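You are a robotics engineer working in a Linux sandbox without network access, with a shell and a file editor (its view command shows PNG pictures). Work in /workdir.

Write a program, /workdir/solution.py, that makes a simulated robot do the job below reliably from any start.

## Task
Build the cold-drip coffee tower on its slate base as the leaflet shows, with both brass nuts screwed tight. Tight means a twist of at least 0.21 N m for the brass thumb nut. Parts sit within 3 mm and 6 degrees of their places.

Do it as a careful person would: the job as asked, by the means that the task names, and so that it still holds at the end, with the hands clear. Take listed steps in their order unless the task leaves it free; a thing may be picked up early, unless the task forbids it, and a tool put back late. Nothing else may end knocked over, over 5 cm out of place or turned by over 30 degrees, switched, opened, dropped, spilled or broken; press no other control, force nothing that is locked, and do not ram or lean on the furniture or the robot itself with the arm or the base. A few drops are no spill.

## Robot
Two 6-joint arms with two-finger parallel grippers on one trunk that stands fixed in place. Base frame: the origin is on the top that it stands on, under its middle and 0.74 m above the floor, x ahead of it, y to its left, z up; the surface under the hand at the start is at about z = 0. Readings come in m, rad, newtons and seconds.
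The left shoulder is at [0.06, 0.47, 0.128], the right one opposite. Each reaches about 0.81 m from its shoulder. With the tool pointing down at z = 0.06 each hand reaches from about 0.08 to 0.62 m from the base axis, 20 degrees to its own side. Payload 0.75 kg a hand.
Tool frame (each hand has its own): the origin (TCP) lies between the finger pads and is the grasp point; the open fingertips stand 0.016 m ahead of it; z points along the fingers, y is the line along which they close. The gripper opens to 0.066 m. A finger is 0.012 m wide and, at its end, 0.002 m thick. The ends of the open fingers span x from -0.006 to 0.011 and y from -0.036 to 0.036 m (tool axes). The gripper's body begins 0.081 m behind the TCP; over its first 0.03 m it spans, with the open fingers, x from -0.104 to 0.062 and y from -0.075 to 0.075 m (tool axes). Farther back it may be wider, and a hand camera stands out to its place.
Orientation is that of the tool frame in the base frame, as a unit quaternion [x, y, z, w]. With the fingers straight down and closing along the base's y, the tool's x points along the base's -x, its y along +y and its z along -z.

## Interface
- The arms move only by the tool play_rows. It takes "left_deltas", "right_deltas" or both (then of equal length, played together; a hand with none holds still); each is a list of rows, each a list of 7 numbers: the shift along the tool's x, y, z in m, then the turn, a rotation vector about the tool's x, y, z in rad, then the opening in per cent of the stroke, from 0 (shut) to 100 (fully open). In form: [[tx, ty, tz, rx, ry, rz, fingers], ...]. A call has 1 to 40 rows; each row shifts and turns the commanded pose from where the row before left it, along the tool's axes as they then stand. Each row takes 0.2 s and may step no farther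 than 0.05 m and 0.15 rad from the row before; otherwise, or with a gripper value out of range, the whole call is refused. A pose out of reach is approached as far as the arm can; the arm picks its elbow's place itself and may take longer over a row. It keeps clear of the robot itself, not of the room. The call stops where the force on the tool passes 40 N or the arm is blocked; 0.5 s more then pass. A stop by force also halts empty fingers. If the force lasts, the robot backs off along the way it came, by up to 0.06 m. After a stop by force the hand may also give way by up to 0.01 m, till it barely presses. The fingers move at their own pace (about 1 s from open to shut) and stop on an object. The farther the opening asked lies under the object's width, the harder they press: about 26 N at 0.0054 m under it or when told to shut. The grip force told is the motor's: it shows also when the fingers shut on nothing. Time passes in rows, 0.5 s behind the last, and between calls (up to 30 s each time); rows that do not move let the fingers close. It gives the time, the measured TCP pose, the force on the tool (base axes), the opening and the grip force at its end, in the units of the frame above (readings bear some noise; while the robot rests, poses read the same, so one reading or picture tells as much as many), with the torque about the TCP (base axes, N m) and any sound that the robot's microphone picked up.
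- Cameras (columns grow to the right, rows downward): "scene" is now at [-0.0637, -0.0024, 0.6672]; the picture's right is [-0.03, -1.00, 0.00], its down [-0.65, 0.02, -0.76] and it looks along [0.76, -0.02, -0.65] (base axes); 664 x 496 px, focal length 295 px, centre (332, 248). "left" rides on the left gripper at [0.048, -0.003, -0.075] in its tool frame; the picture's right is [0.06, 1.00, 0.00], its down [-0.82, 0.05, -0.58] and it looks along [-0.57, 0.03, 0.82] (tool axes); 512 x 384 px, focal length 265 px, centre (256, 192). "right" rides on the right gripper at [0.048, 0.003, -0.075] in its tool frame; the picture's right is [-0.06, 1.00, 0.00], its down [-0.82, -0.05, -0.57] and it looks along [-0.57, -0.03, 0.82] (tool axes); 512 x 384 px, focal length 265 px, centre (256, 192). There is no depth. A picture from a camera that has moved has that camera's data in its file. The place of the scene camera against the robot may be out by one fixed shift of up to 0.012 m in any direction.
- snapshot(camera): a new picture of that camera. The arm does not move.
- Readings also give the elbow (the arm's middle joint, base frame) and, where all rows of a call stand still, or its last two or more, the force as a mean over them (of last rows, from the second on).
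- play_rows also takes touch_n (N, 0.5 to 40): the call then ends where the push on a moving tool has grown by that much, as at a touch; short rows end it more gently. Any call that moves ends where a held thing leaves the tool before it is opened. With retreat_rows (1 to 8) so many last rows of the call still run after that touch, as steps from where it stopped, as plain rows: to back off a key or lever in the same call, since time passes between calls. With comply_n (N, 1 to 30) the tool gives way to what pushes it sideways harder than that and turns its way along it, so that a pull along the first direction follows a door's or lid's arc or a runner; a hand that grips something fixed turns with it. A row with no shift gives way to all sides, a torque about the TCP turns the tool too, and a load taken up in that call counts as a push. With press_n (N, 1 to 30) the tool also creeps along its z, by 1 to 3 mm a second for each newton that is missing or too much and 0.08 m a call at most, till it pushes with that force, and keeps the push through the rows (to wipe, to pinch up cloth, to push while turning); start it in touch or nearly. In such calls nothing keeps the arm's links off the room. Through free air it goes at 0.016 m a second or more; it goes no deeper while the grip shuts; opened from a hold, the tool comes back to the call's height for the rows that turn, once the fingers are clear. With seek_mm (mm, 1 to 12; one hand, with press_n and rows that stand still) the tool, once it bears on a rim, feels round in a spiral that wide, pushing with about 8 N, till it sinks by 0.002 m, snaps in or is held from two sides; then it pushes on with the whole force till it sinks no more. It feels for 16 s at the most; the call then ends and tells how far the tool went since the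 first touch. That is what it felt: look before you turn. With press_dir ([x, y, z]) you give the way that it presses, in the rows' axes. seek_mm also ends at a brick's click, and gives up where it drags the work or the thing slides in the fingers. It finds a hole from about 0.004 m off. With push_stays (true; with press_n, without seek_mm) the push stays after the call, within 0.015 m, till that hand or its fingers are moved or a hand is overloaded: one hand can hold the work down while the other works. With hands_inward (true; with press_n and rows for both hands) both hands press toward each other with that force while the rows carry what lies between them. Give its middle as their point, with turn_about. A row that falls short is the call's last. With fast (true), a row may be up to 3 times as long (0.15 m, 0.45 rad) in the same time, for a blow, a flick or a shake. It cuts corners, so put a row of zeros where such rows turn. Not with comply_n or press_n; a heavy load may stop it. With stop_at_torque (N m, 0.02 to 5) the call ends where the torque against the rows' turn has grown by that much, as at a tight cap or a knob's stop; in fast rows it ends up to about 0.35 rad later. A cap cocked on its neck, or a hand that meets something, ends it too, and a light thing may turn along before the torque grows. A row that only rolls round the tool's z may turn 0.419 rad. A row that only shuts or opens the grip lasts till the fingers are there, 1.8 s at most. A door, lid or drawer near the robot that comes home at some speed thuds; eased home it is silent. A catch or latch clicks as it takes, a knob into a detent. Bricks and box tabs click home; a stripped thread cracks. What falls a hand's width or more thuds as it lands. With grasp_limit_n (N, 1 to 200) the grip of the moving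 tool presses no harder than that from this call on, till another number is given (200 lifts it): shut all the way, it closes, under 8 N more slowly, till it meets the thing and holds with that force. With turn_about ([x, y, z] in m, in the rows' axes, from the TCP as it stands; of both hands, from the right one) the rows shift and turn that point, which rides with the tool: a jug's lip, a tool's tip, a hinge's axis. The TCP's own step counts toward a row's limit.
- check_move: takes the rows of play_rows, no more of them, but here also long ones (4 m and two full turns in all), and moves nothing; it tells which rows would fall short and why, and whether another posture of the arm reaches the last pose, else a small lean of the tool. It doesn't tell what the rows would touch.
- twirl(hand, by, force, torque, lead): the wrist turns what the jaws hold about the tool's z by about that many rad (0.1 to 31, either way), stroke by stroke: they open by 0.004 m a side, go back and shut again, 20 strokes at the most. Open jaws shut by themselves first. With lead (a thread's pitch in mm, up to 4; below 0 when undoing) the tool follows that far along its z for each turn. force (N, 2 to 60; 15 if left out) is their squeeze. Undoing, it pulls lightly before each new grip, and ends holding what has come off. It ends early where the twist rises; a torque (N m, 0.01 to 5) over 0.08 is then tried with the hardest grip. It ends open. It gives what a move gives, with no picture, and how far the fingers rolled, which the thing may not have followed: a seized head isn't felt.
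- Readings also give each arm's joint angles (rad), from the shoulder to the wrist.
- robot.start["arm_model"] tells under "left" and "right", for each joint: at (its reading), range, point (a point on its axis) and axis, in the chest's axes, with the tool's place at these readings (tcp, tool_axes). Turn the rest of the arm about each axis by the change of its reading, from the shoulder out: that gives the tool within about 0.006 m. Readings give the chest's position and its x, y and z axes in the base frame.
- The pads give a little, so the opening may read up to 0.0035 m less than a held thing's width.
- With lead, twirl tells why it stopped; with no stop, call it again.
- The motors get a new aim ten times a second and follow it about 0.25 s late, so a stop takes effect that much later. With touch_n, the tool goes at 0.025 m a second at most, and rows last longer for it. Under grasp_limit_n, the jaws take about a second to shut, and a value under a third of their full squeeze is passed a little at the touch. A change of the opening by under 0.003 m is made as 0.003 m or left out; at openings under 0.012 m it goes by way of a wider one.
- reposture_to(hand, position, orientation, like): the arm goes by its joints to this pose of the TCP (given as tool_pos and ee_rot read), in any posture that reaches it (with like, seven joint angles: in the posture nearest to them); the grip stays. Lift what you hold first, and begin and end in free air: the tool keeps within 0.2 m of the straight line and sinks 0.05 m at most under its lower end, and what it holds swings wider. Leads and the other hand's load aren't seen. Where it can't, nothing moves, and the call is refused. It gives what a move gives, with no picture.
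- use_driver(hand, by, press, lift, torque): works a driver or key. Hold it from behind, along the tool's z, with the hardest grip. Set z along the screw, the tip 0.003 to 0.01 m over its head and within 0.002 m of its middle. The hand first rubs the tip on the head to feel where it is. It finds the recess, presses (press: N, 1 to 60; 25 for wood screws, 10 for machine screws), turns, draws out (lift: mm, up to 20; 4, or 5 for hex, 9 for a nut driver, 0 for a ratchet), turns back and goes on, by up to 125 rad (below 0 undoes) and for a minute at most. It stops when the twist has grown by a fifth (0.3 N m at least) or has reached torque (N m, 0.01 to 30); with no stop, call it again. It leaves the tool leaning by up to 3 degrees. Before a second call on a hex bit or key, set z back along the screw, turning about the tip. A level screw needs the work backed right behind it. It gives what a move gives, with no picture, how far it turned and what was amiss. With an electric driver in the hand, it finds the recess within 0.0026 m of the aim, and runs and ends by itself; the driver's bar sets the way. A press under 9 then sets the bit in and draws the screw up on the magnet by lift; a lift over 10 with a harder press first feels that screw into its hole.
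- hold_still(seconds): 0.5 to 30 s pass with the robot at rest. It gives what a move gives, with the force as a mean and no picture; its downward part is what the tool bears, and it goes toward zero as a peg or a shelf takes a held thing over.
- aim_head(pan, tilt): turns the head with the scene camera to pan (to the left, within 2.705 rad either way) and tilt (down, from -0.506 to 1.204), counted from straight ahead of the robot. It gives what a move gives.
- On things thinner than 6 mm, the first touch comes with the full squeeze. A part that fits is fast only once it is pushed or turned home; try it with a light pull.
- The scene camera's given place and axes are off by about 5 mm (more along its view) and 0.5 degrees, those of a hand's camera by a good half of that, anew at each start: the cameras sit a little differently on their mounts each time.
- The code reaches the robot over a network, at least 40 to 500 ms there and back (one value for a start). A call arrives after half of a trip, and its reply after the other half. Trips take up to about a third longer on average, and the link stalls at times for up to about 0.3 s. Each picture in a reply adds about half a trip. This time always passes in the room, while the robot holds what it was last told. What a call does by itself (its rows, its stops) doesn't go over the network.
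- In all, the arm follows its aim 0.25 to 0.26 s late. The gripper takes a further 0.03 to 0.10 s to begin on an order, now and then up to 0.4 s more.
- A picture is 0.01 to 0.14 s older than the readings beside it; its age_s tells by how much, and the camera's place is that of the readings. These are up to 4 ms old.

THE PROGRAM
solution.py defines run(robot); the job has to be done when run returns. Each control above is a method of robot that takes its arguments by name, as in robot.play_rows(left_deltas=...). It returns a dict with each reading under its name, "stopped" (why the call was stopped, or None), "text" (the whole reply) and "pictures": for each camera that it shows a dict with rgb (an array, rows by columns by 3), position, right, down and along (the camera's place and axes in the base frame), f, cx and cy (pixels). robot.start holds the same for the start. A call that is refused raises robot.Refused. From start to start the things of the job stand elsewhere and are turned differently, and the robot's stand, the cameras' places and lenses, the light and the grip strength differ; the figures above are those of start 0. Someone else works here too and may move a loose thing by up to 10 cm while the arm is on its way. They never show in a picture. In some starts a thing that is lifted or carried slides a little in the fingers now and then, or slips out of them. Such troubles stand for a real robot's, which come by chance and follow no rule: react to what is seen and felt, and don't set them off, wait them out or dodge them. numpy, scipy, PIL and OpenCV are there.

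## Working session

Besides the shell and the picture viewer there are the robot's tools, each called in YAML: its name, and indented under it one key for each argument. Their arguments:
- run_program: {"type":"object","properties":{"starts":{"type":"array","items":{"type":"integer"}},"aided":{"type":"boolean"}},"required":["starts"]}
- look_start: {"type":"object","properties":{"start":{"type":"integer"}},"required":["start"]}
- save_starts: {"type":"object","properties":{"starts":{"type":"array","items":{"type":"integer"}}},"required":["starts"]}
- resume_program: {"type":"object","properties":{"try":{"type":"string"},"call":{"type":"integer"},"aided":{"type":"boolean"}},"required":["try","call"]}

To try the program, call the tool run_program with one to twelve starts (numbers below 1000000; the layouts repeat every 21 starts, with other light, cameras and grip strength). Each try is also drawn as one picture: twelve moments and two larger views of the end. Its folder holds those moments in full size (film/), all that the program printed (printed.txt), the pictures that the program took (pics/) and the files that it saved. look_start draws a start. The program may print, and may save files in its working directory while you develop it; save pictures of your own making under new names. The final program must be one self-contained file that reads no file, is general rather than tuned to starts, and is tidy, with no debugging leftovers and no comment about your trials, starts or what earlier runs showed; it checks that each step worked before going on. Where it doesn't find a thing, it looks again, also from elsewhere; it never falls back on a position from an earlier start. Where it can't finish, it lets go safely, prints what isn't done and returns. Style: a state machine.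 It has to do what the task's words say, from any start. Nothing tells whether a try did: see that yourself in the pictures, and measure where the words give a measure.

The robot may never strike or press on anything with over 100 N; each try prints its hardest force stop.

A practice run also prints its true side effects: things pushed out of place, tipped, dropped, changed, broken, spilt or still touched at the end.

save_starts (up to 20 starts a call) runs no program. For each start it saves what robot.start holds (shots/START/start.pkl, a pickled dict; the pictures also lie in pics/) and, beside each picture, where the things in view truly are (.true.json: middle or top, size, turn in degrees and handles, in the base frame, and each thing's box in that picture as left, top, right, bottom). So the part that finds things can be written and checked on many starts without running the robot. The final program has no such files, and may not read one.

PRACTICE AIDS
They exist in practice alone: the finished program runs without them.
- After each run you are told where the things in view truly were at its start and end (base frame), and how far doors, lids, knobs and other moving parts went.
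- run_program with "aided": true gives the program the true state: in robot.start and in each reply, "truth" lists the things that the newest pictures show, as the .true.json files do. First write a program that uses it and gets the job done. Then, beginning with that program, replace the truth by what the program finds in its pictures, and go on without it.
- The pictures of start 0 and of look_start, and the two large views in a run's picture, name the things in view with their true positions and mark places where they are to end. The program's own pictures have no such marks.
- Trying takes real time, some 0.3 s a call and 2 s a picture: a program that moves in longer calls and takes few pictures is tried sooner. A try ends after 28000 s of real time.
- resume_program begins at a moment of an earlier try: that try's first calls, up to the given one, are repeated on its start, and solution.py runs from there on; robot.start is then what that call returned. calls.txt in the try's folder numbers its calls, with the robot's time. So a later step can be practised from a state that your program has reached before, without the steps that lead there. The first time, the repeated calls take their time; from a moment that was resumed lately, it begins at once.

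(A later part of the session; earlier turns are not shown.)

```bash
cd /workdir && cat src/40_arm.py src/47_siting.py
```

```text
# ---------------------------------------------------------------- one arm

class Setback(Exception):
    """A step did not go as planned."""


def camera_pose(picture):
    left, _, right = np.linalg.svd(np.column_stack([picture["right"], picture["down"], picture["along"]]))
    return frame(picture["position"], left @ right)


class Arm:
    """Moves one hand in true coordinates. The scene learns how these differ from the readings.

    Friction leaves each joint short of its aim, so the aim leads by that much in the way the joint moves.
    Every row also trembles a little, which eases the friction: many short rows land best.
    """
    DRAG = np.array([2.5, 14.0, 8.0, 3.5, 3.5, 3.5]) / 1000
    TREMBLE = spread(0.5, 0.12)
    EASE = np.array([4.0, 0.6, 4.0, 8.0, 8.0, 8.0]) / 1000
    STIFFNESS = np.array([50, 265, 200, 60, 100, 8])

    def __init__(self, robot, side, scene):
        self.robot, self.side, self.scene = robot, side, scene
        self.shoulder = scene.add(Body(None, frame(SHOULDERS[side])), spread(5, (0.4, 0.4, 0)))
        self.joints = scene.add(Linkage(self.shoulder), np.array([1.0, 0.6, 0.6, 3.5, 2.5, 3.5]) * DEG)
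        self.tool = scene.add(Body(self.joints, solid=GRIPPER), spread(0, 0))
        self.fingers = {side: Body(self.tool, solid=solid) for side, solid in FINGERS.items()}
        self.read(robot.start)
        mount = inverse(self.pose) @ camera_pose(robot.start["pictures"][side])
        self.camera = scene.add(Body(self.tool, mount), spread(2.5, 0.25))
        self.grasp = scene.add(Body(self.tool, frame(PAD)), spread(0, 0))
        self.load = None
        self.aim = self.goal = self.angles
        self.aim_doubt = 2.0
        self.opening = FULL_OPEN

    def read(self, reply):
        self.reply = reply
        angles = np.delete(reply[self.side + "_joint angles"], 2) * JOINT_SIGNS[self.side]
        frames = link_frames(angles)
        point = frames[-1][:3, 3]
        gearing = jacobian(frames, point)[:3]
        miss = reply[self.side + "_tool_pos"] - SHOULDERS[self.side] - point
        self.joints.angles = angles + gearing.T @ np.linalg.solve(gearing @ gearing.T + 0.01 * np.eye(3), miss)
        self.width = reply[self.side + "_gripper_width"]
        self.press, self.twist = reply[self.side + "_force"][2], reply[self.side + "_wrist_torque"][2]
        for side, body in self.fingers.items():
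            body.local = frame((0, side * self.width / 2, 0))

    @property
    def angles(self):
        return self.joints.angles

    @property
    def pose(self):
        return self.tool.pose

    def limbs(self):
        return [self.tool, *self.fingers.values(), Body(None, self.joints.frames(self.angles)[2], FOREARM_HULL)]

    def solve(self, pose, spare=-JOINT_RESERVE):
        """The joint readings that go with a true tool pose, or None without that much room to the limits."""
        angles = joint_angles(inverse(self.shoulder.local) @ pose @ inverse(self.tool.local))
        if angles is None:
            return None
        angles = angles - self.joints.local
        return angles if (angles > JOINT_LOW + spare).all() and (angles < JOINT_HIGH - spare).all() else None

    def straight(self, start, end, step):
        """Joint readings along a straight line, without its start; None where it leaves the arm's reach."""
        change = step_between(start, end)
        count = max(1, int(np.ceil(max(norm(change[:3]), 0.2 * norm(change[3:])) / step)))
        path = [self.solve(nudged(start, change * (k + 1) / count)) for k in range(count)]
        return None if any(angles is None for angles in path) else path

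    def play(self, rows, **options):
        """Plays rows and tells whether they all ran."""
        for first in range(0, len(rows), 40):
            self.read(self.robot.play_rows(**{self.side + "_deltas": rows[first:first + 40]}, **options))
            if self.reply["stopped"] or "out of reach" in self.reply["text"]:
                return False
        return True

    def rows_between(self, start, end):
        before, after = link_frames(start)[-1], link_frames(end)[-1]
        change = inverse(before) @ after
        shift, spin = change[:3, 3], turn_vector(change[:3, :3])
        if norm(shift) > 0.048 or norm(spin) > 0.145:
            middle = (start + end) / 2
            return self.rows_between(start, middle) + self.rows_between(middle, end)
        return [[*map(float, shift), *map(float, spin), float(100 * self.opening / FULL_OPEN)]]

    def command(self, aims, **options):
        """Takes the aim through these joint angles and lets the arm come to rest. False tells of a stop on torque."""
        aims = [self.aim, *aims, aims[-1]]
        done = self.play([row for pair in zip(aims, aims[1:]) for row in self.rows_between(*pair)], **options)
        self.aim = aims[-1] if done else self.angles
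        if self.load and self.width < EMPTY:
            raise Setback(f"the {self.load.kind.name} has slipped out of the hand")
        if not done and "torque" not in str(self.reply["stopped"]):
            raise Setback(f"the {self.side} arm fell short: {self.reply['stopped'] or 'out of reach'}")
        return done

    def lead(self, angles, change):
        frames = link_frames(angles)
        tremble = np.linalg.norm(np.linalg.pinv(jacobian(frames, frames[-1][:3, 3])) * self.TREMBLE, axis=1)
        return np.sign(change) * np.maximum(0, self.DRAG - 0.42 * tremble * np.log1p(tremble / (np.abs(change) + 1e-9)))

    def follow(self, path, free=True, **options):
        """Goes through joint readings, a row each, and slows down at the end."""
        path = [self.angles, *path]
        while stride(path[-2], path[-1]) > 3 * MM:
            path.insert(-1, (path[-2] + path[-1]) / 2)
        self.goal = path[-1]
        self.aim_doubt = min(2.0, self.aim_doubt + 0.1 + stride(self.angles, self.goal) / (70 * MM))
        done = self.command([end + self.lead(end, end - start) for start, end in zip(path, path[1:])], **options)
        if done and free:
            self.learn()
        return done

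    def learn(self):
        """Puts a share of the last move's miss down to the aim lying elsewhere than thought."""
        self.aim_doubt /= 1 + self.aim_doubt
        self.aim = self.aim + self.aim_doubt * (self.angles - self.goal)

    def line(self, pose, step):
        path = self.straight(self.pose, pose, step)
        if path is None:
            raise Setback("a straight move leaves the arm's reach")
        return path

    def glide(self, pose, step=8 * MM):
        self.follow(self.line(pose, step))

    def trace(self, poses, **options):
        """Takes the tool through these poses while it works on something."""
        path = [self.solve(pose) for pose in poses]
        if any(angles is None for angles in path):
            raise Setback("a path leaves the arm's reach")
        return self.follow(path, free=False, **options)

    def shove(self, shift, press):
        """Moves on by a shift with the push that the arm has built up, and bears down more nearly with that force."""
        lift = jacobian(self.joints.frames(self.angles), self.pose[:3, 3])[2] * (self.press - press) / self.STIFFNESS
        lead = self.aim - self.angles + 0.5 * lift
        self.command([angles + lead for angles in self.line(shifted(self.pose, shift), 3 * MM)])

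    def relax(self):
        """Takes any push off the arm."""
        if (np.abs(self.aim - self.angles) > np.maximum(self.DRAG, 0.008))[:3].any():
            self.command(list(np.linspace(self.aim, self.angles, 2 + int(stride(self.aim, self.angles) / (20 * MM)))[1:]))

    def miss(self, pose, tip):
        """The step that would bring a point in the tool's frame to where it lies with the tool at that pose."""
        return step_between(self.pose @ frame(tip), pose @ frame(tip))

    def nudge(self, pose, tip, free=True):
        """One small move toward a pose. It spares the shoulder, which has most friction."""
        gearing = jacobian(self.joints.frames(self.angles), carry(self.pose, tip))
        eased = gearing.T * np.square(self.EASE)[:, None]
        change = eased @ np.linalg.solve(gearing @ eased + np.diag(spread(0.1, 0.15) ** 2), self.miss(pose, tip))
        self.follow(np.linspace(self.angles, self.angles + change, 9)[1:], free)

    def settle(self, pose, tip=(0, 0, 0), within=0.7 * MM):
        for _ in range(5):
            miss = self.miss(pose, tip)
            if norm(miss[:2]) < within and abs(miss[2]) < within + 0.6 * MM and norm(miss[3:]) < 1.2 * DEG:
                break
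            self.nudge(pose, tip)

    def grip(self, opening):
        self.relax()
        self.opening = min(opening, FULL_OPEN)
        self.command([self.aim] * 2)

    def unsettle(self, mm):
        """Doubts the calibration by about that many millimetres more."""
        self.scene.loosen(self.shoulder, spread(mm, 0.1 * mm))
        self.scene.loosen(self.joints, np.full(6, 0.13 * mm * DEG))

    def view(self):
        """A new picture. The hand's small stray from its calibration is unknown again."""
        reply = self.robot.snapshot(camera=self.side)
        self.scene.put(self.tool, self.joints, self.joints.pose, spread(0.35, 0.08))
        self.unsettle(0.1)
        return View(reply["pictures"][self.side], self.camera)


# ---------------------------------------------------------------- where to build: both arms must reach the tower's top

AT_SITE = 10 * MM
SOCKET, PIVOT = np.array([(POST_X, 0, 0), (125, 0, 0)]) * MM


def apart(pose, site):
    """How far a socket of the base lies from its place at a site."""
    return min(max(norm(carry(pose, end * SOCKET) - carry(site, flip * end * SOCKET)) for end in (1, -1)) for flip in (1, -1))


def towed(pose, end, goal):
    """The base's poses while it is drawn by the socket at one end, in an arc, till that end lies as at the goal.

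    The base follows like a trailer with its axle at the other end's pivot.
    """
    hitch, target = carry(pose, end * SOCKET), carry(goal, end * SOCKET)
    for _ in range(3):
        axle, course = carry(pose, -end * PIVOT), []
        first = heading(hitch - axle), norm(hitch - axle)
        last = first[0] + wrap(heading(target - axle) - first[0]), norm(target - axle)
        arc = np.linspace(first, last, int(norm(target - hitch) / (4 * MM)) + 2)
        for point in [axle + compass(angle) * radius for angle, radius in arc]:
            course.append(frame(point, rot_z(heading(end * (point - axle)))) @ frame(-end * SOCKET))
            axle = carry(course[-1], -end * PIVOT)
        target = target + 0.8 * (carry(goal, end * PIVOT) - carry(course[-1], end * PIVOT))
    return course


class Siting:
    """Weighs sites for the base, and finds how to walk it there end by end."""
    ROUNDS = (((0, 1, 4, 8), 14), ((9, 10), 8), ((2, 3), 8))  # the steps to weigh, and how many sites to keep then

    def __init__(self, arms, others):
        self.arms, self.others = arms, others
        points = np.vstack([carry(thing.pose, thing.solid.skin(8 * MM)) for thing in others])
        self.kerbs = points[(points[:, 2] < 30 * MM) & (np.abs(points[:, 1]) < 0.35)]
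        self.planners, left = [], list(others)
        for step in STEPS:
            part = next((thing for thing in left if thing.kind is step.kind), None)
            left = [thing for thing in left if thing is not part]
            self.planners.append(part and Planner(arms, part, left))
        self.sites = []
        for x, yaw in product((0.41, 0.43, 0.45, 0.47, 0.5), (12, 20, 30, 60, 68, 76, 85)):
            row = [frame((x, y, 0), rot_z(yaw * DEG)) for y in np.arange(-0.15, 0.16, 0.015)]
            site = max(row, key=lambda site: min(self.gap(site), 25 * MM) - 0.15 * abs(site[1, 3]))
            self.sites += [(0.0, site)] * int(self.gap(site) > 8 * MM)
        for numbers, kept in self.ROUNDS:
            self.sites = best([(worth + self.worth(site, numbers), site) for worth, site in self.sites], kept)

    def gap(self, site):
        return BASE.distance(carry(inverse(site), self.kerbs)).min()

    def worth(self, site, numbers):
        """The less, the harder these steps would be at a site."""
        tower, cost = [Thing(KINDS["base"], site)] + [Thing(step.kind, site @ step.home) for step in STEPS], 0.0
        for number in numbers:
            planner, part, built = self.planners[number], tower[number + 1], tower[:number + 1]
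            if part.kind.name == "nut":
                cost += 6 / (0.12 + best_stroke(self.arms, part.pose[:3, 3] + UP * NUT_TRAVEL / 2, self.others + built)[0])
            elif planner:
                way = planner.transfer(planner.part, Place(part.kind, part.pose, part.kind.sink, built), 12)
                cost += way.cost + 0.6 * max(0, way.cost - 7) ** 2 if way.taking else 30
        return -cost

    def legs(self, pose, goal, end, more):
        """The cost of the whole walk and the socket's course, for each leg that it may begin with."""
        for share in (1, 0.7, 0.4)[:1 + more]:
            stages = towed(pose, end, nudged(pose, step_between(pose, goal) * share))
            course = [carry(stage, end * SOCKET) + UP * BASE_TOP * MM for stage in stages]
            if len(course) > 5 and cdist(course, list(SHOULDERS.values())).max(0).min() < 0.72:
                cost = 1 + len(course) / 20 + 8 * np.exp(-min(map(self.gap, stages[:0:-3])) / (8 * MM))
                rests = self.legs(stages[-1], goal, -end, more - 1) if more and apart(stages[-1], goal) > AT_SITE else []
                yield cost + min([1.5 * (apart(stages[-1], goal) / AT_SITE) ** 2] + [rest for rest, _ in rests]), course

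    def hitches(self, course):
        """Visits that put the shut fingertips over the start of a course and can follow it."""
        for room, aside in product([Room(arm, self.others, 0) for arm in self.arms], (0, -25, 25)):
            axes = tool_axes(heading(course[len(course) // 2] - SHOULDERS[room.arm.side]) + aside * DEG, 40 * DEG)
            poses = [frame(point + UP * 4 * MM, axes) @ frame(-TIP) for point in course]
            stages = [(pose, lambda room=room: room) for pose in (poses[0], backed(poses[0]), *poses[::-4])]
            yield Visit(room.arm, Hold(None, 0, slack=0), poses[0], stages)

    def next_leg(self, pose, margin):
        """A visit and a course toward a site that is worth that much more than this pose, or None."""
        least = sum(self.worth(pose, numbers) for numbers, _ in self.ROUNDS) + margin
        walks = [(worth - 0.4 * cost, course) for worth, site in self.sites if worth > least
                 for turned_by, end in product(KINDS["base"].turns, (1, -1))
                 for cost, course in self.legs(pose, site @ turned_by, end, 2) if cost < 22 and worth - 0.4 * cost > least]
        options = ((cheapest(self.hitches(course), 4), course) for _, course in best(walks, len(walks)))
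        return next((option for option in options if option[0]), None)
```

```bash
cd /workdir && cat src/45_planning.py
```

```text
# ---------------------------------------------------------------- planning

LOOK_BACK = 70 * MM
HOVER = 7 * MM
LIFT = 50 * MM


def backed(pose, distance=LOOK_BACK):
    return pose @ frame((0, 0, -distance))


def strain(angles):
    """Grows as the wrist or the elbow comes straight and as joints near their limits."""
    nearness = np.exp(np.array([JOINT_LOW - angles, angles - JOINT_HIGH]) / (0.1, 0.05, 0.17, 0.3, 0.17, 0.1))
    return float((nearness * [(1, 1, 6, 1, 2, 1), (1, 1, 6, 1, 1, 1)]).sum() + 0.1 * angles[3] ** 2)


class Room:
    """How much room an arm, with its jaws that far open and perhaps a load, has among some things."""
    FAR = 30 * MM
    FOREARM_RADII = np.array([44, 44, 42, 30, 28, 28, 30, 42, 44, 44, 44, 44]) * MM

    def __init__(self, arm, things, opening, load=None):
        self.arm = arm
        self.things = [(thing.solid, inverse(thing.pose)) for thing in things]
        self.centres = np.array([thing.centre for thing in things])
        self.radii = np.array([thing.solid.radius for thing in things])
        groups = [(GRIPPER.skin(13 * MM), 7 * MM)]
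        for side, solid in FINGERS.items():
            tips, roots = solid.skin(3 * MM), solid.skin(8 * MM)
            groups += [(points + (0, side * opening / 2, 0), margin) for points, margin in
                       ((tips[tips[:, 2] > -10 * MM], 0), (roots[roots[:, 2] < -10 * MM], 2 * MM))]
        if load:
            groups.append((carry(load[1], load[0].skin(7 * MM)), 0))
        self.points = np.vstack([points for points, _ in groups])
        self.margins = np.concatenate([np.full(len(points), margin) for points, margin in groups] + [self.FOREARM_RADII])

    def gaps(self, angles):
        """The gap to the table and to each thing."""
        frames = self.arm.joints.frames(angles)
        points = np.vstack([carry(frames[5], self.points), np.linspace(frames[2][:3, 3], frames[3][:3, 3], 12)])
        near = cdist(self.centres, points) - self.margins < self.radii[:, None] + self.FAR
        return np.array([(points[:, 2] - self.margins).min()]
                        + [(solid.distance(carry(back, points[close])) - self.margins[close]).min()
                           for (solid, back), close in zip(self.things, near) if close.any()])

    def crowding(self, angles):
        gaps = self.gaps(angles)
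        return 3 * np.exp(-gaps / (3 * MM)).sum() + 0.3 * np.exp(-gaps / (10 * MM)).sum() if gaps.min() > -2 * MM else np.inf

    def route(self, goal):
        """Joint readings from here to the goal: up by the shoulder as little as will do, over and down."""
        start = self.arm.angles
        ends = [(angles, min(self.gaps(angles).min(), self.FAR)) for angles in (start, goal)]
        raises = (0, 0.1, 0.2, 0.35, 0.5, 0.75)

        @cache
        def leg(a, b, roomy):
            path = np.linspace(a, b, int(stride(np.array(a), b) / (12 * MM)) + 2)[1:]
            for angles in path[np.argsort(np.arange(len(path)) % 5)]:
                needed = min(roomy, *(min(gap, 0.6 * gap) - 1 * MM + 0.1 * stride(angles, end) for end, gap in ends))
                if self.gaps(angles).min() < needed:
                    return None
            return [*path[:-1][1::2], path[-1]]

        def raised(angles, by):
            return tuple(np.maximum(angles - (0, by, 0, 0, 0, 0), np.minimum(angles, JOINT_LOW)))

        for roomy in (25 * MM, 12 * MM, 3 * MM):
            for first, last in sorted(product(raises, raises), key=sum):
                stops = [tuple(start), raised(start, first), raised(goal, last), tuple(goal)]
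                legs = [(a, b, roomy) for a, b in zip(stops, stops[1:]) if a != b]
                if all(leg(*ends_of_leg) for ends_of_leg in legs[::2] + legs[1::2]):
                    return [angles for ends_of_leg in legs for angles in leg(*ends_of_leg)] or [goal]
        raise Setback("no free way for the arm")


class Visit:
    """A tool pose with the stages (pose, room) on the way to it and from it."""

    def __init__(self, arm, hold, pose, stages):
        self.arm, self.hold, self.pose, self.stages = arm, hold, pose, stages
        self.path = list(takewhile(lambda angles: angles is not None, (arm.solve(pose, 0) for pose, _ in stages)))
        smooth = len(self.path) == len(stages) and np.ptp(self.path, axis=0).max() < 1.5
        self.strain = max(map(strain, self.path)) if smooth else np.inf

    @cached_property
    def cost(self):
        return self.strain + max(room().crowding(angles) for angles, (_, room) in zip(self.path, self.stages))

    def swinging(self, angles):
        """Grows with the wrist's roll on the way from these joint angles, which tips the load over."""
        change = angles - self.path[0]
        return 0.12 * (change[3] * np.cos(self.path[0][4]) + change[5]) ** 2


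def cheapest(visits, limit=np.inf, extra=lambda visit: 0.0):
    best = None
    for visit in sorted(visits, key=lambda visit: visit.strain):
        if visit.strain < limit and visit.strain + extra(visit) < limit and visit.cost + extra(visit) < limit:
            best, limit = visit, visit.cost + extra(visit)
    return best


def viewpoints(arm, point, distance, room):
    """Visits that have a point at that distance before the hand's camera, clear of the fingers."""
    aim = frame(-arm.camera.local[:3, 3] - distance * np.array([-0.32, 0, 0.95]))
    for bearing, lean, roll in product(range(0, 360, 20), range(-15, 110, 15), (0, 90, 155, -155, -90)):
        pose = frame(point, tool_axes(bearing * DEG, lean * DEG, roll * DEG)) @ aim
        if pose[2, 3] > 0.12:
            yield Visit(arm, None, pose, [(pose, lambda: room)])


class Place(Thing):
    """Where a part is to go, how far it sinks in there and what more will then stand round it."""

    def __init__(self, kind, pose, sink, around=()):
        super().__init__(kind, pose)
        self.sink, self.around, self.puttings = sink, list(around), {}


class Seat(Place):
    """A step's place on the tower. It follows the base, and the parts that take it where these have strayed."""

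    def __init__(self, base, step, built):
        super().__init__(step.kind, step.local, step.kind.sink)
        self.parent, self.thread = base, step.thread
        self.takers = [(built[k], inverse(STEPS[k].home) @ step.local) for k in step.under]

    @property
    def pose(self):
        ideal = self.outer @ self.local
        stray = sum((part.pose @ local - ideal)[:3, 3] / len(self.takers) for part, local in self.takers) * np.array([1, 1, 0])
        return shifted(ideal, unit(stray) * max(0.0, norm(stray) - 0.8 * MM))

    def has(self, part, depths=(0.0, 0.0)):
        """Whether the part sits here, or between two depths under here."""
        miss = part.centre - self.centre
        miss[2] += np.clip(-miss[2], *depths)
        askew = 0 if self.kind.round else wrap(heading(part.pose[:, 0]) - heading(self.pose[:, 0]), 2 * np.pi / self.kind.folds)
        return norm(miss) < 3 * MM and max(angle_between(part.pose[:3, 2], UP), abs(askew)) < 6 * DEG


@dataclass
class Way:
    cost: float = 16.0
    part: Thing = None
    taking: Visit = None
    place: Place = None
    puts: int = 0


def clearings(things):
    """Level spots on the table or on a board, the roomiest and handiest first."""
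    cell = 10 * MM
    xs, ys = np.arange(0.16, 0.68, cell), np.arange(-0.5, 0.5, cell)
    tops = np.pad(np.zeros((len(xs) - 2, len(ys) - 2)), 1, constant_values=1)
    for thing in things:
        points = carry(thing.pose, thing.solid.skin(8 * MM))
        cells = np.clip(np.round((points[:, :2] - (xs[0], ys[0])) / cell), 0, np.array(tops.shape) - 1).astype(int)
        np.maximum.at(tops, tuple(cells.T), points[:, 2])
    level = (cv2.morphologyEx(tops, cv2.MORPH_GRADIENT, np.ones((2, 2))) < 3 * MM) & (tops < 12 * MM)
    room = cv2.distanceTransform(level.astype(np.uint8), cv2.DIST_L2, 5) * cell
    reach = cdist(lattice(xs, ys), np.array(list(SHOULDERS.values()))[:, :2]).min(1).reshape(tops.shape)
    worth = (room > 30 * MM) * (1 + np.minimum(room, 70 * MM) - 0.1 * np.abs(reach - 0.42))
    while worth.any():
        x, y = np.unravel_index(worth.argmax(), worth.shape)
        yield np.array([xs[x], ys[y], tops[x, y]])
        cv2.circle(worth, (int(y), int(x)), 9, 0, -1)


class Planner:
    """Finds ways to take a part and to put it somewhere. It shuns tool poses like those that have failed."""

    def __init__(self, arms, part, things, shunned=()):
        self.arms, self.part, self.kind, self.shunned = arms, part, part.kind, shunned
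        self.others = [thing for thing in things if thing is not part]
        self.known_takings = {}

    def rooms(self, arm, hold, around, *more):
        """Makers of the room with open jaws, among more things, and of the room with the part in the hand."""
        return (cache(lambda: Room(arm, [*around, *more], hold.opening)),
                cache(lambda: Room(arm, around, hold.width, (self.kind.solid, inverse(hold.local)))))

    def visit(self, arm, hold, pose, stages):
        visit = Visit(arm, hold, pose, stages)
        visit.strain += 2.5 * sum(norm(step_between(pose, failed) / spread(25, 22)) < 1 for failed in self.shunned)
        return visit

    def takings(self, arm, hold, part):
        if (arm, hold, part) not in self.known_takings:
            empty, laden = self.rooms(arm, hold, self.others, part)
            poses = [part.pose @ turned_by @ hold.local for turned_by in self.kind.turns]
            visits = [self.visit(arm, hold, pose, [(pose, empty), (backed(pose, 20 * MM), empty), (backed(pose), empty),
                                                   (shifted(pose, UP * LIFT), laden)])
                      for pose in poses if pose[2, 2] < 0.1 and abs(pose[2, 1]) < 0.45]
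            self.known_takings[arm, hold, part] = [visit for visit in visits if visit.strain < Way.cost]
        return self.known_takings[arm, hold, part]

    def puttings(self, arm, hold, place):
        if (arm, hold) not in place.puttings:
            empty, laden = self.rooms(arm, hold, self.others + place.around)
            poses = [place.pose @ turned_by @ hold.local for turned_by in self.kind.turns]
            hovers = [shifted(pose, UP * (place.sink + HOVER)) for pose in poses]
            visits = [self.visit(arm, hold, pose, [(hover, laden), (pose, empty), (backed(hover), laden),
                                                   (backed(pose), empty), (shifted(pose, UP * place.sink / 2), empty)])
                      for pose, hover in zip(poses, hovers) if pose[2, 2] < 0.3 and abs(pose[2, 1]) < 0.3]
            place.puttings[arm, hold] = [visit for visit in visits if visit.strain < Way.cost]
        return place.puttings[arm, hold]

    def transfer(self, part, place, limit=Way.cost):
        """The best way to bring the part, as it lies there, to a place; one without a taking if none is under the limit."""
        way = Way(limit)
        for hold, arm in product(sorted(self.kind.holds, key=lambda hold: hold.cost), self.arms):
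            takings = self.takings(arm, hold, part) if hold.cost < way.cost else []
            easiest = cheapest(takings, way.cost - hold.cost)
            for side in (1, -1) if easiest else ():
                putting = cheapest([visit for visit in self.puttings(arm, hold, place) if side * visit.path[0][5] > 0],
                                   way.cost - hold.cost - easiest.cost)
                taking = putting and cheapest(takings, way.cost - hold.cost - putting.cost,
                                              lambda visit: putting.swinging(visit.path[0]))
                if taking:
                    way = Way(hold.cost + taking.cost + putting.cost + putting.swinging(taking.path[0]), part, taking, place)
        return way

    def rests(self, away=0.0):
        """Places at least that far off where the part could be set down, with what speaks against each."""
        kind = self.kind
        attitudes = [(0.0, rot_z(k * 45 * DEG) @ kind.rest) for k in range(1 if kind.round else 2 * kind.folds)]
        if kind.name in ("dripper", "globe"):
            attitudes = []
        if kind.name in ("carafe", "beaker", "sieve", "nut", "dripper", "globe"):
            attitudes += [(2.0 * bool(attitudes), rot_z(k * 45 * DEG) @ rot_y(90 * DEG)) for k in range(8)]
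        for spot in islice((spot for spot in clearings(self.others) if norm(spot - self.part.centre) > away), 14):
            for cost, axes in attitudes:
                rest = Place(kind, shifted(kind.solid.standing(spot, axes), UP * spot[2]), 8 * MM)
                if clearance(Thing(kind, shifted(rest.pose, UP * 5 * MM)), self.others) > 3 * MM:
                    yield cost, rest

    def relay(self, place, away=0.0):
        """The best way to set the part down so that it can be brought to its place from there, with the cost of both."""
        way = Way(2 * Way.cost)
        for cost, rest in self.rests(away):
            first = self.transfer(self.part, rest, min(Way.cost, way.cost - cost - 1.5))
            if first.taking:
                second = self.transfer(rest, place, min(Way.cost, way.cost - cost - first.cost))
                first.cost += cost + second.cost
                way = first if second.taking else way
        return way


def clearance(thing, others):
    points = carry(thing.pose, thing.solid.skin(8 * MM))
    return min(other.solid.distance(carry(inverse(other.pose), points)).min() for other in others)


def steady_run(room, poses):
    """For each of a row of tool poses, whether the arm can work well there and go on smoothly to the next."""
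    path = [room.arm.solve(pose, 0.05) for pose in poses]
    return [a is not None and b is not None and np.abs(a - b).max() < 0.35 and a[2] > 0.87 and strain(a) < 2
            and room.crowding(a) < 3 for a, b in zip(path, path[1:] + path[-1:])]


def leading(flags):
    return len(list(takewhile(bool, flags)))


def best_stroke(arms, nut, things):
    """The angle and the first visit of the widest sweep in which an arm can turn a nut that sits there."""
    found, step = [(0.0, None)], 6 * DEG
    for arm, hold in product(arms, NUT_HOLDS):
        room = Room(arm, things, hold.opening)
        poses = [frame(nut, rot_z(-k * step)) @ hold.local for k in range(-30, 30)]
        fine = steady_run(room, poses)
        for first in np.flatnonzero(fine):
            visit = Visit(arm, hold, poses[first], [(backed(poses[first], back * MM), lambda room=room: room)
                                                    for back in (0, 25, 70)])
            found.append((min(leading(fine[first + 1:]) * step, 140 * DEG), visit))
    return next(pair for pair in best(found, len(found)) if not pair[1] or pair[1].cost < 6)
```

```bash
cd /workdir && cat src/50_bench.py; cat src/27_kinds.py
```

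```text
# ---------------------------------------------------------------- the bench: what stands where, and looking

def polar(side, bearing, radius, height, lean, roll):
    """A tool pose given from a shoulder, angles in degrees."""
    point = SHOULDERS[side] * (1, 1, 0) + compass(bearing * DEG) * radius + UP * height
    return frame(point, tool_axes(bearing * DEG, lean * DEG, roll * DEG))


PARKED = {"left": (40, 0.3, 0.32, 0, 0), "right": (-40, 0.3, 0.32, 0, 0)}
SURVEY = {"left": [(-25, 0.5, 0.29, 40, 160), (-40, 0.56, 0.29, 55, 160), (-10, 0.26, 0.29, 55, 160),
                   (10, 0.34, 0.29, 10, 90), (10, 0.26, 0.29, 10, 90), (-10, 0.26, 0.29, -10, 0)],
          "right": [(25, 0.46, 0.29, 40, -160), (0, 0.42, 0.29, 10, -90), (-10, 0.26, 0.29, 10, -90),
                    (30, 0.34, 0.31, 0, 0)]}
REGIONS = [(0.5, 0.25), (0.55, 0), (0.5, -0.3), (0.4, 0.45), (0.25, 0.3), (0.35, 0), (0.25, -0.35)]


class Bench:
    """The robot and the things: those whose places are known, those built into the tower and those lost from sight."""

    def __init__(self, robot):
        self.robot, self.scene = robot, Scene()
        self.arms = [Arm(robot, side, self.scene) for side in SHOULDERS]
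        self.things, self.built, self.lost = [], [], []
        self.losses = Counter()
        self.head = self.base = None

    def add(self, thing, doubt):
        self.things.append(self.scene.add(thing, doubt))

    def lose(self, thing):
        self.scene.put(thing, None, thing.pose, spread(0, 0))
        self.things.remove(thing)
        self.lost.append(thing)
        self.losses[thing.kind] += 1

    def besides(self, *some):
        return [thing for thing in self.things if thing not in some]

    def loose(self, kind):
        return [thing for thing in self.besides(*self.built) if thing.kind is kind]

    def missing(self):
        return list((Counter(step.kind for step in STEPS) - Counter(thing.kind for thing in self.things)).elements())

    def landmarks(self):
        return [thing for thing in self.besides(*(arm.load for arm in self.arms))
                if thing in self.built or not thing.kind.round and thing.kind.name != "leaflet"]

    def other(self, arm):
        return self.arms[arm is self.arms[0]]

    def room(self, arm):
        load = arm.load and (arm.load.solid, inverse(arm.pose) @ arm.load.pose)
        return Room(arm, self.besides(arm.load) + self.other(arm).limbs(), max(arm.width, arm.opening), load)

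    def park(self, arm):
        pose = polar(arm.side, *PARKED[arm.side])
        if norm(step_between(arm.pose, pose)[:3]) > 50 * MM:
            arm.follow(self.room(arm).route(arm.solve(pose)))

    def travel(self, arm, pose):
        """Parks the other arm and brings this one to a pose, its jaws open unless it has a load."""
        goal = arm.solve(pose)
        if goal is None:
            raise Setback("a pose is out of the arm's reach")
        self.park(self.other(arm))
        arm.opening = 0 if arm.load else FULL_OPEN
        arm.follow(self.room(arm).route(goal))

    def fit(self, arm, view, bodies, **options):
        others = [body for body in (*self.things, *arm.fingers.values()) if body not in bodies]
        return {body: trace for (_, body), trace in self.scene.fit([view], bodies, others, **options).items()}

    def fit_widely(self, arm, view, bodies, guesses, **options):
        """Fits from several guesses, keeps the best fit and returns its support."""
        before, outcomes = self.scene.memory(), []
        for guess in range(guesses):
            self.scene.recall(before)
            traces = self.fit(arm, view, bodies, guess=guess, reaches=(12, 7, 4, 2), **options).values()
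            outcomes.append((support(traces), self.scene.memory()))
        share, memory = best(outcomes)[0]
        self.scene.recall(memory)
        return share

    def steady(self):
        """Lets each built part lie anywhere within its play again, whatever earlier pictures made of it."""
        for part, step in zip(self.built, STEPS):
            self.scene.put(part, self.base, self.base.pose @ step.home, step.play)

    def register(self, arm, view, unsure=None):
        """Ties the hand's place to the landmarks, but for one that may have moved. If they misfit, all is doubted."""
        marks = [thing for thing in self.landmarks() if thing is not unsure]
        self.steady()
        self.fit(arm, view, list(arm.fingers.values()))
        before = self.scene.memory()
        traces = self.fit(arm, view, marks).values()
        if any(trace.length > 150 and trace.support < 0.45 for trace in traces):
            plain = self.scene.memory()
            self.scene.recall(before)
            arm.unsettle(3)
            for mark in set(marks) - set(self.built):
                self.scene.loosen(mark, mark.kind.doubt(3))
            if self.fit_widely(arm, view, marks, 5, slide=16) < support(traces) + 0.06:
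                self.scene.recall(plain)

    def frozen(self, view):
        """A copy of the view with its camera and the arms fixed where they stand now."""
        limbs = [limb for arm in self.arms for limb in arm.limbs() if limb is not view.camera.parent]
        view = copy(view)
        view.camera = Body(None, view.camera.pose)
        view.screens = [(limb.solid, inverse(view.camera.pose) @ limb.pose) for limb in limbs]
        return view

    def audit(self, view, spot):
        """Gives up for lost what should show plainly near a spot and does not."""
        view = self.frozen(view)
        for thing in self.besides(*self.built, *(arm.load for arm in self.arms)):
            if not (thing.kind.sink or thing is self.base) or norm(thing.centre - spot) > thing.solid.radius + 0.11:
                continue
            search = Search([view], self.besides(thing))
            skin = carry(thing.pose, thing.solid.skin(6 * MM))
            upper = skin[skin[:, 2] > thing.centre[2]]
            plain = len(search.sights(view, upper)[0]) > 0.6 * len(upper)
            if plain and search.judged(thing)[0] < 0.25 / (1 + self.losses[thing.kind] / 2):
                self.lose(thing)
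        if self.lost:
            raise Setback(f"the {self.lost[0].kind.name} is not where it was")

    def overview(self):
        if not self.head:
            self.robot.aim_head(pan=0.12, tilt=0.85)
        picture = self.robot.snapshot(camera="scene")["pictures"]["scene"]
        self.head = self.head or self.scene.add(Body(None, camera_pose(picture)), spread(12, 0.6))
        return View(picture, self.head)

    def survey(self):
        """Finds the big things from the head, calibrates the arms on them and returns the views."""
        self.things = [Search([self.overview()], []).sweep(KINDS["leaflet"])[1]]
        for arm in self.arms:
            self.park(arm)
            self.scene.loosen(arm.shoulder, spread((12, 12, 0), 0))
        self.things, view = [], self.overview()
        for name in GROUNDS:
            share, thing = Search([view], self.things).sweep(KINDS[name])
            self.add(thing, spread((6, 6, 0), (0, 0, 1.5)) * (name != "base"))
        leaflet, base = self.things[:2]
        self.scene.fit([view], self.things)
        views = [self.calibrate(arm, count, leaflet) for arm in self.arms for count in range(len(SURVEY[arm.side]))]
        view.camera, self.base = Body(None, self.head.pose), base
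        return [view, *views]

    def calibrate(self, arm, count, leaflet):
        self.travel(arm, polar(arm.side, *SURVEY[arm.side][count]))
        view = arm.view()
        if count:
            arm.unsettle(2 / count ** 2)
            self.register(arm, view)
        else:
            self.fit(arm, view, list(arm.fingers.values()), slide=20, reaches=(10, 6, 4, 2))
            self.fit_widely(arm, view, self.landmarks(), 9, slide=45, rolls=range(-12, 13, 2))
        self.fit(arm, view, [leaflet])
        return self.frozen(view)

    def look_at(self, point, distance, count):
        """Views of a point from that many sides."""
        rooms = {arm: Room(arm, self.things + self.lost, FULL_OPEN) for arm in self.arms if not arm.load}
        visits = [visit for arm, room in rooms.items() for visit in viewpoints(arm, point, distance, room)]
        around = [thing for thing in self.things if not thing.covers(point)]
        views = []

        def dullness(visit):
            eye = carry(visit.pose, visit.arm.camera.local[:3, 3])
            alike = sum(np.exp(-(angle_between(eye - point, view.camera.pose[:3, 3] - point) / 0.7) ** 2) for view in views)
            hidden = not len(unhidden(point[None] - eye, [(thing.solid, shifted(thing.pose, -eye)) for thing in around]))
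            return (4 * (angle_between(eye - point, UP) - 40 * DEG) ** 2 + 4 * alike + 5 * hidden
                    + stride(visit.arm.angles, visit.path[0]))

        for _ in range(count):
            visit = cheapest(visits, extra=dullness)
            if visit:
                self.travel(visit.arm, visit.pose)
                view = visit.arm.view()
                self.register(visit.arm, view)
                views.append(self.frozen(view))
        return views

    def spot(self, views, thorough):
        """Adds the missing parts that show in these views, the doubtful and the toppled ones after a closer look."""
        for merit, thing in best(Search(views, self.things).parts(self.missing(), thorough), len(STEPS)):
            toppled = thing.kind.round and thing.pose[2, 2] < 0.95
            if Search.FAINT < merit and (merit < Search.SURE or toppled):
                close = Search(self.look_at(thing.centre, 0.24, 2), self.things)
                merit, thing = close.examine(thing.kind, thing.centre, thing.yaw, thorough)
            if merit > Search.LIKELY:
                self.add(thing, thing.kind.doubt(2))

    def recover_base(self):
        for arm in self.arms:
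            self.park(arm)
        _, found = Search([self.frozen(self.overview())], self.besides(*self.built)).sweep(self.base.kind)
        yaw = self.base.yaw + wrap(found.yaw - self.base.yaw, np.pi)
        self.scene.put(self.base, None, frame(found.pose[:3, 3], rot_z(yaw)), self.base.kind.doubt(4))
        self.lost.remove(self.base)
        self.things.append(self.base)
        self.look_at(self.base.centre, 0.35, 2)

    def recover_part(self, part):
        """Looks for a lost part where it was, and on the table round there."""
        views = self.look_at(part.centre, 0.27, 3)
        self.lost.remove(part)
        merit, found = Search(views, self.things).near(part)
        if merit > Search.LIKELY:
            self.add(found, part.kind.doubt(1.5))
        elif part.centre[2] > 0.08:
            views += self.look_at(part.centre * (1, 1, 0.1), 0.35, 3)
        self.spot(views + [self.frozen(self.overview())], False)

    def hunt(self, kind):
        """Looks over the table, region by region, till no part of a kind is missing."""
        for x, y in REGIONS:
            if kind in self.missing():
                views = self.look_at(np.array([x, y, 0.02]), 0.35, 3) + [self.frozen(self.overview())]
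                self.spot(views, False)
                self.spot(views, True)


# ---------------------------------------------------------------- kinds of parts and how to hold them

PAD, TIP = np.array([[3.0, 0.0, 8.0], [8.3, 0.0, 15.8]]) * MM


@dataclass(eq=False)
class Hold:
    local: np.ndarray  # the tool in the part's frame
    width: float
    cost: float = 0.0
    slack: float = 14 * MM

    @property
    def opening(self):
        return min(self.width + self.slack, FULL_OPEN)


def holds(spot, low, high, width, leans, cost=0.0, blind=0.0):
    """Holds across a band between two heights (mm), with the fingertips kept short of its far end.

    It costs blind more where the camera is on the low side and cannot look down on the part.
    """
    found = []
    for lean in np.array(leans) * DEG:
        tips = 2 + 8 * abs(np.cos(lean)) + 5.3 * abs(np.sin(lean))
        height = max((low + high) / 2, low + tips) if abs(lean) < 100 * DEG else min((low + high) / 2, high - tips)
        awkward = (max(0, min(abs(lean), np.pi - abs(lean)) - 35 * DEG) / (45 * DEG)) ** 2
        found += [Hold(frame(np.array([*spot, height]) * MM, tool_axes(0, lean, roll)) @ frame(-PAD), width * MM,
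                       cost + awkward + extra) for roll, extra in ((0, blind), (np.pi, 0))]
    return found


def round_holds(low, high, width, cost=0.0):
    leans = (0, 12, 24, 33, 42, 50, 57, 62, 75, 90, 105, 120, 135, 150, 170)
    return holds((0, 0), low, high, width, leans, cost, 1.2)


def also_snug(wide):
    """These holds, and the same with the jaws barely open, for tight corners."""
    return wide + [Hold(hold.local, hold.width, hold.cost + 0.8, 8 * MM) for hold in wide]


# The nut is turned from deeper between the pads, where the jaws can slip round it without losing it.
NUT_HOLDS = [Hold(shifted(hold.local, (6 * MM * hold.local[0, 2], 0, 0)), hold.width, slack=12 * MM)
             for hold in holds((0, 0), 3, 19, 27.8, (42, 50, 57, 64))]


@dataclass(eq=False)
class Kind:
    name: str
    solid: Solid
    colours: str
    holds: list = ()
    sink: float = 0.0  # how far it goes down into or over what takes it; none for what stays flat on the table
    folds: int = 24  # in how many turns about its z it looks the same; 24 stands for round

    @property
    def round(self):
        return self.folds == 24

    @property
    def rest(self):
        return rot_y(np.pi / 2) if self.name == "post" else np.eye(3)

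    @property
    def spine(self):
        """The axis that comes to lie midway between the jaws."""
        return np.eye(3)[0 if self.folds == 2 else 2]

    @property
    def turns(self):
        return [frame(axes=rot_z(k * 2 * np.pi / self.folds)) for k in range(self.folds)]

    def doubt(self, mm):
        """Standard deviations for the pose of such a thing whose place is known to about that many millimetres."""
        if not self.sink:
            return spread((mm, mm, 0), (0, 0, 0.6 * mm))
        return spread((mm, mm, mm / 2), mm * (1.2 if self.round else 0.5))


KINDS = {kind.name: kind for kind in (
    Kind("base", BASE, "slate", folds=2),
    Kind("frame board", FRAME_BOARD, "birch", folds=1),
    Kind("glassware board", GLASS_BOARD, "birch", folds=1),
    Kind("leaflet", LEAFLET, "china", folds=1),
    Kind("post", POST, "cherry", holds((0, 0), 70, 90, 19.6, (58, 66, 75, 85, 95, 110, 125), blind=4), 19 * MM, 4),
    Kind("wide shelf", WIDE_SHELF, "cherry", holds((-60, 0), -4, 10, 32, (25, 29, 32, 36, 40, 46, 55))
         + holds((43, 0), -0.5, 10, 32, (10, 20, 30), 0.5), 104 * MM, 2),
    Kind("narrow shelf", NARROW_SHELF, "cherry", holds((-58, 0), -4, 10, 32, (10, 25, 35, 45, 55), 0.3)
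         + holds((-35, 0), -0.5, 10, 32, (0, 12, 25, 35, 45)), 24 * MM, 2),
    Kind("carafe", CARAFE, "amber", round_holds(22, 41, 55.8) + round_holds(53, 63, 45.5, 1.5), 6 * MM),
    Kind("funnel", FUNNEL, "china", round_holds(15, 29.6, 52.2), 18 * MM),
    Kind("beaker", BEAKER, "glass", round_holds(33, 45.5, 57.6), 33 * MM),
    Kind("sieve", SIEVE, "steel black china", round_holds(30.7, 39.7, 49.6), 31 * MM),
    Kind("spreader", SPREADER, "black", round_holds(11.5, 24, 14.8) + round_holds(1, 16, 43.8, 3), 8 * MM),
    Kind("nut", NUT, "brass", also_snug(round_holds(3, 19, 27.8)), 7 * MM),
    Kind("dripper", DRIPPER, "brass", also_snug(round_holds(29, 43.9, 35.4)), 29 * MM),
    Kind("globe", GLOBE, "blue", round_holds(28, 46, 55.4), 12 * MM),
    Kind("stopper", STOPPER, "cherry", round_holds(11.7, 24.3, 14.8) + round_holds(1, 16, 43.8, 3), 7 * MM))}


NUT_TRAVEL, NUT_PITCH, TIGHT = 7.4 * MM, 1.25 * MM, 0.21


class Step:
    """Where a part goes in the base's frame (mm), and the numbers of the earlier steps whose parts take it.

    A nut is set on higher up, from where it is screwed home.
    """

    def __init__(self, name, x, z, *under):
        self.kind, self.home, self.under = KINDS[name], frame((x * MM, 0, z * MM)), under
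        self.thread = NUT_TRAVEL if name == "nut" else 0.0
        self.local = shifted(self.home, UP * self.thread)
        self.play = self.kind.doubt(0.2 if name in ("post", "nut") else 1)


# The leaflet's order.
STEPS = [Step("post", POST_X, 26.2), Step("post", -POST_X, 26.2), Step("carafe", 0, 20.8), Step("funnel", 0, 68.2, 2),
         Step("wide shelf", 0, 126.8, 0, 1), Step("beaker", 0, 105.2, 4), Step("sieve", 0, 121, 5),
         Step("spreader", 0, 153.9, 6), Step("narrow shelf", 0, 206.8, 0, 1), Step("nut", POST_X, 216.6, 0),
         Step("nut", -POST_X, 216.6, 1), Step("dripper", 0, 189, 8), Step("globe", 0, 222, 11), Step("stopper", 0, 283, 12)]
```

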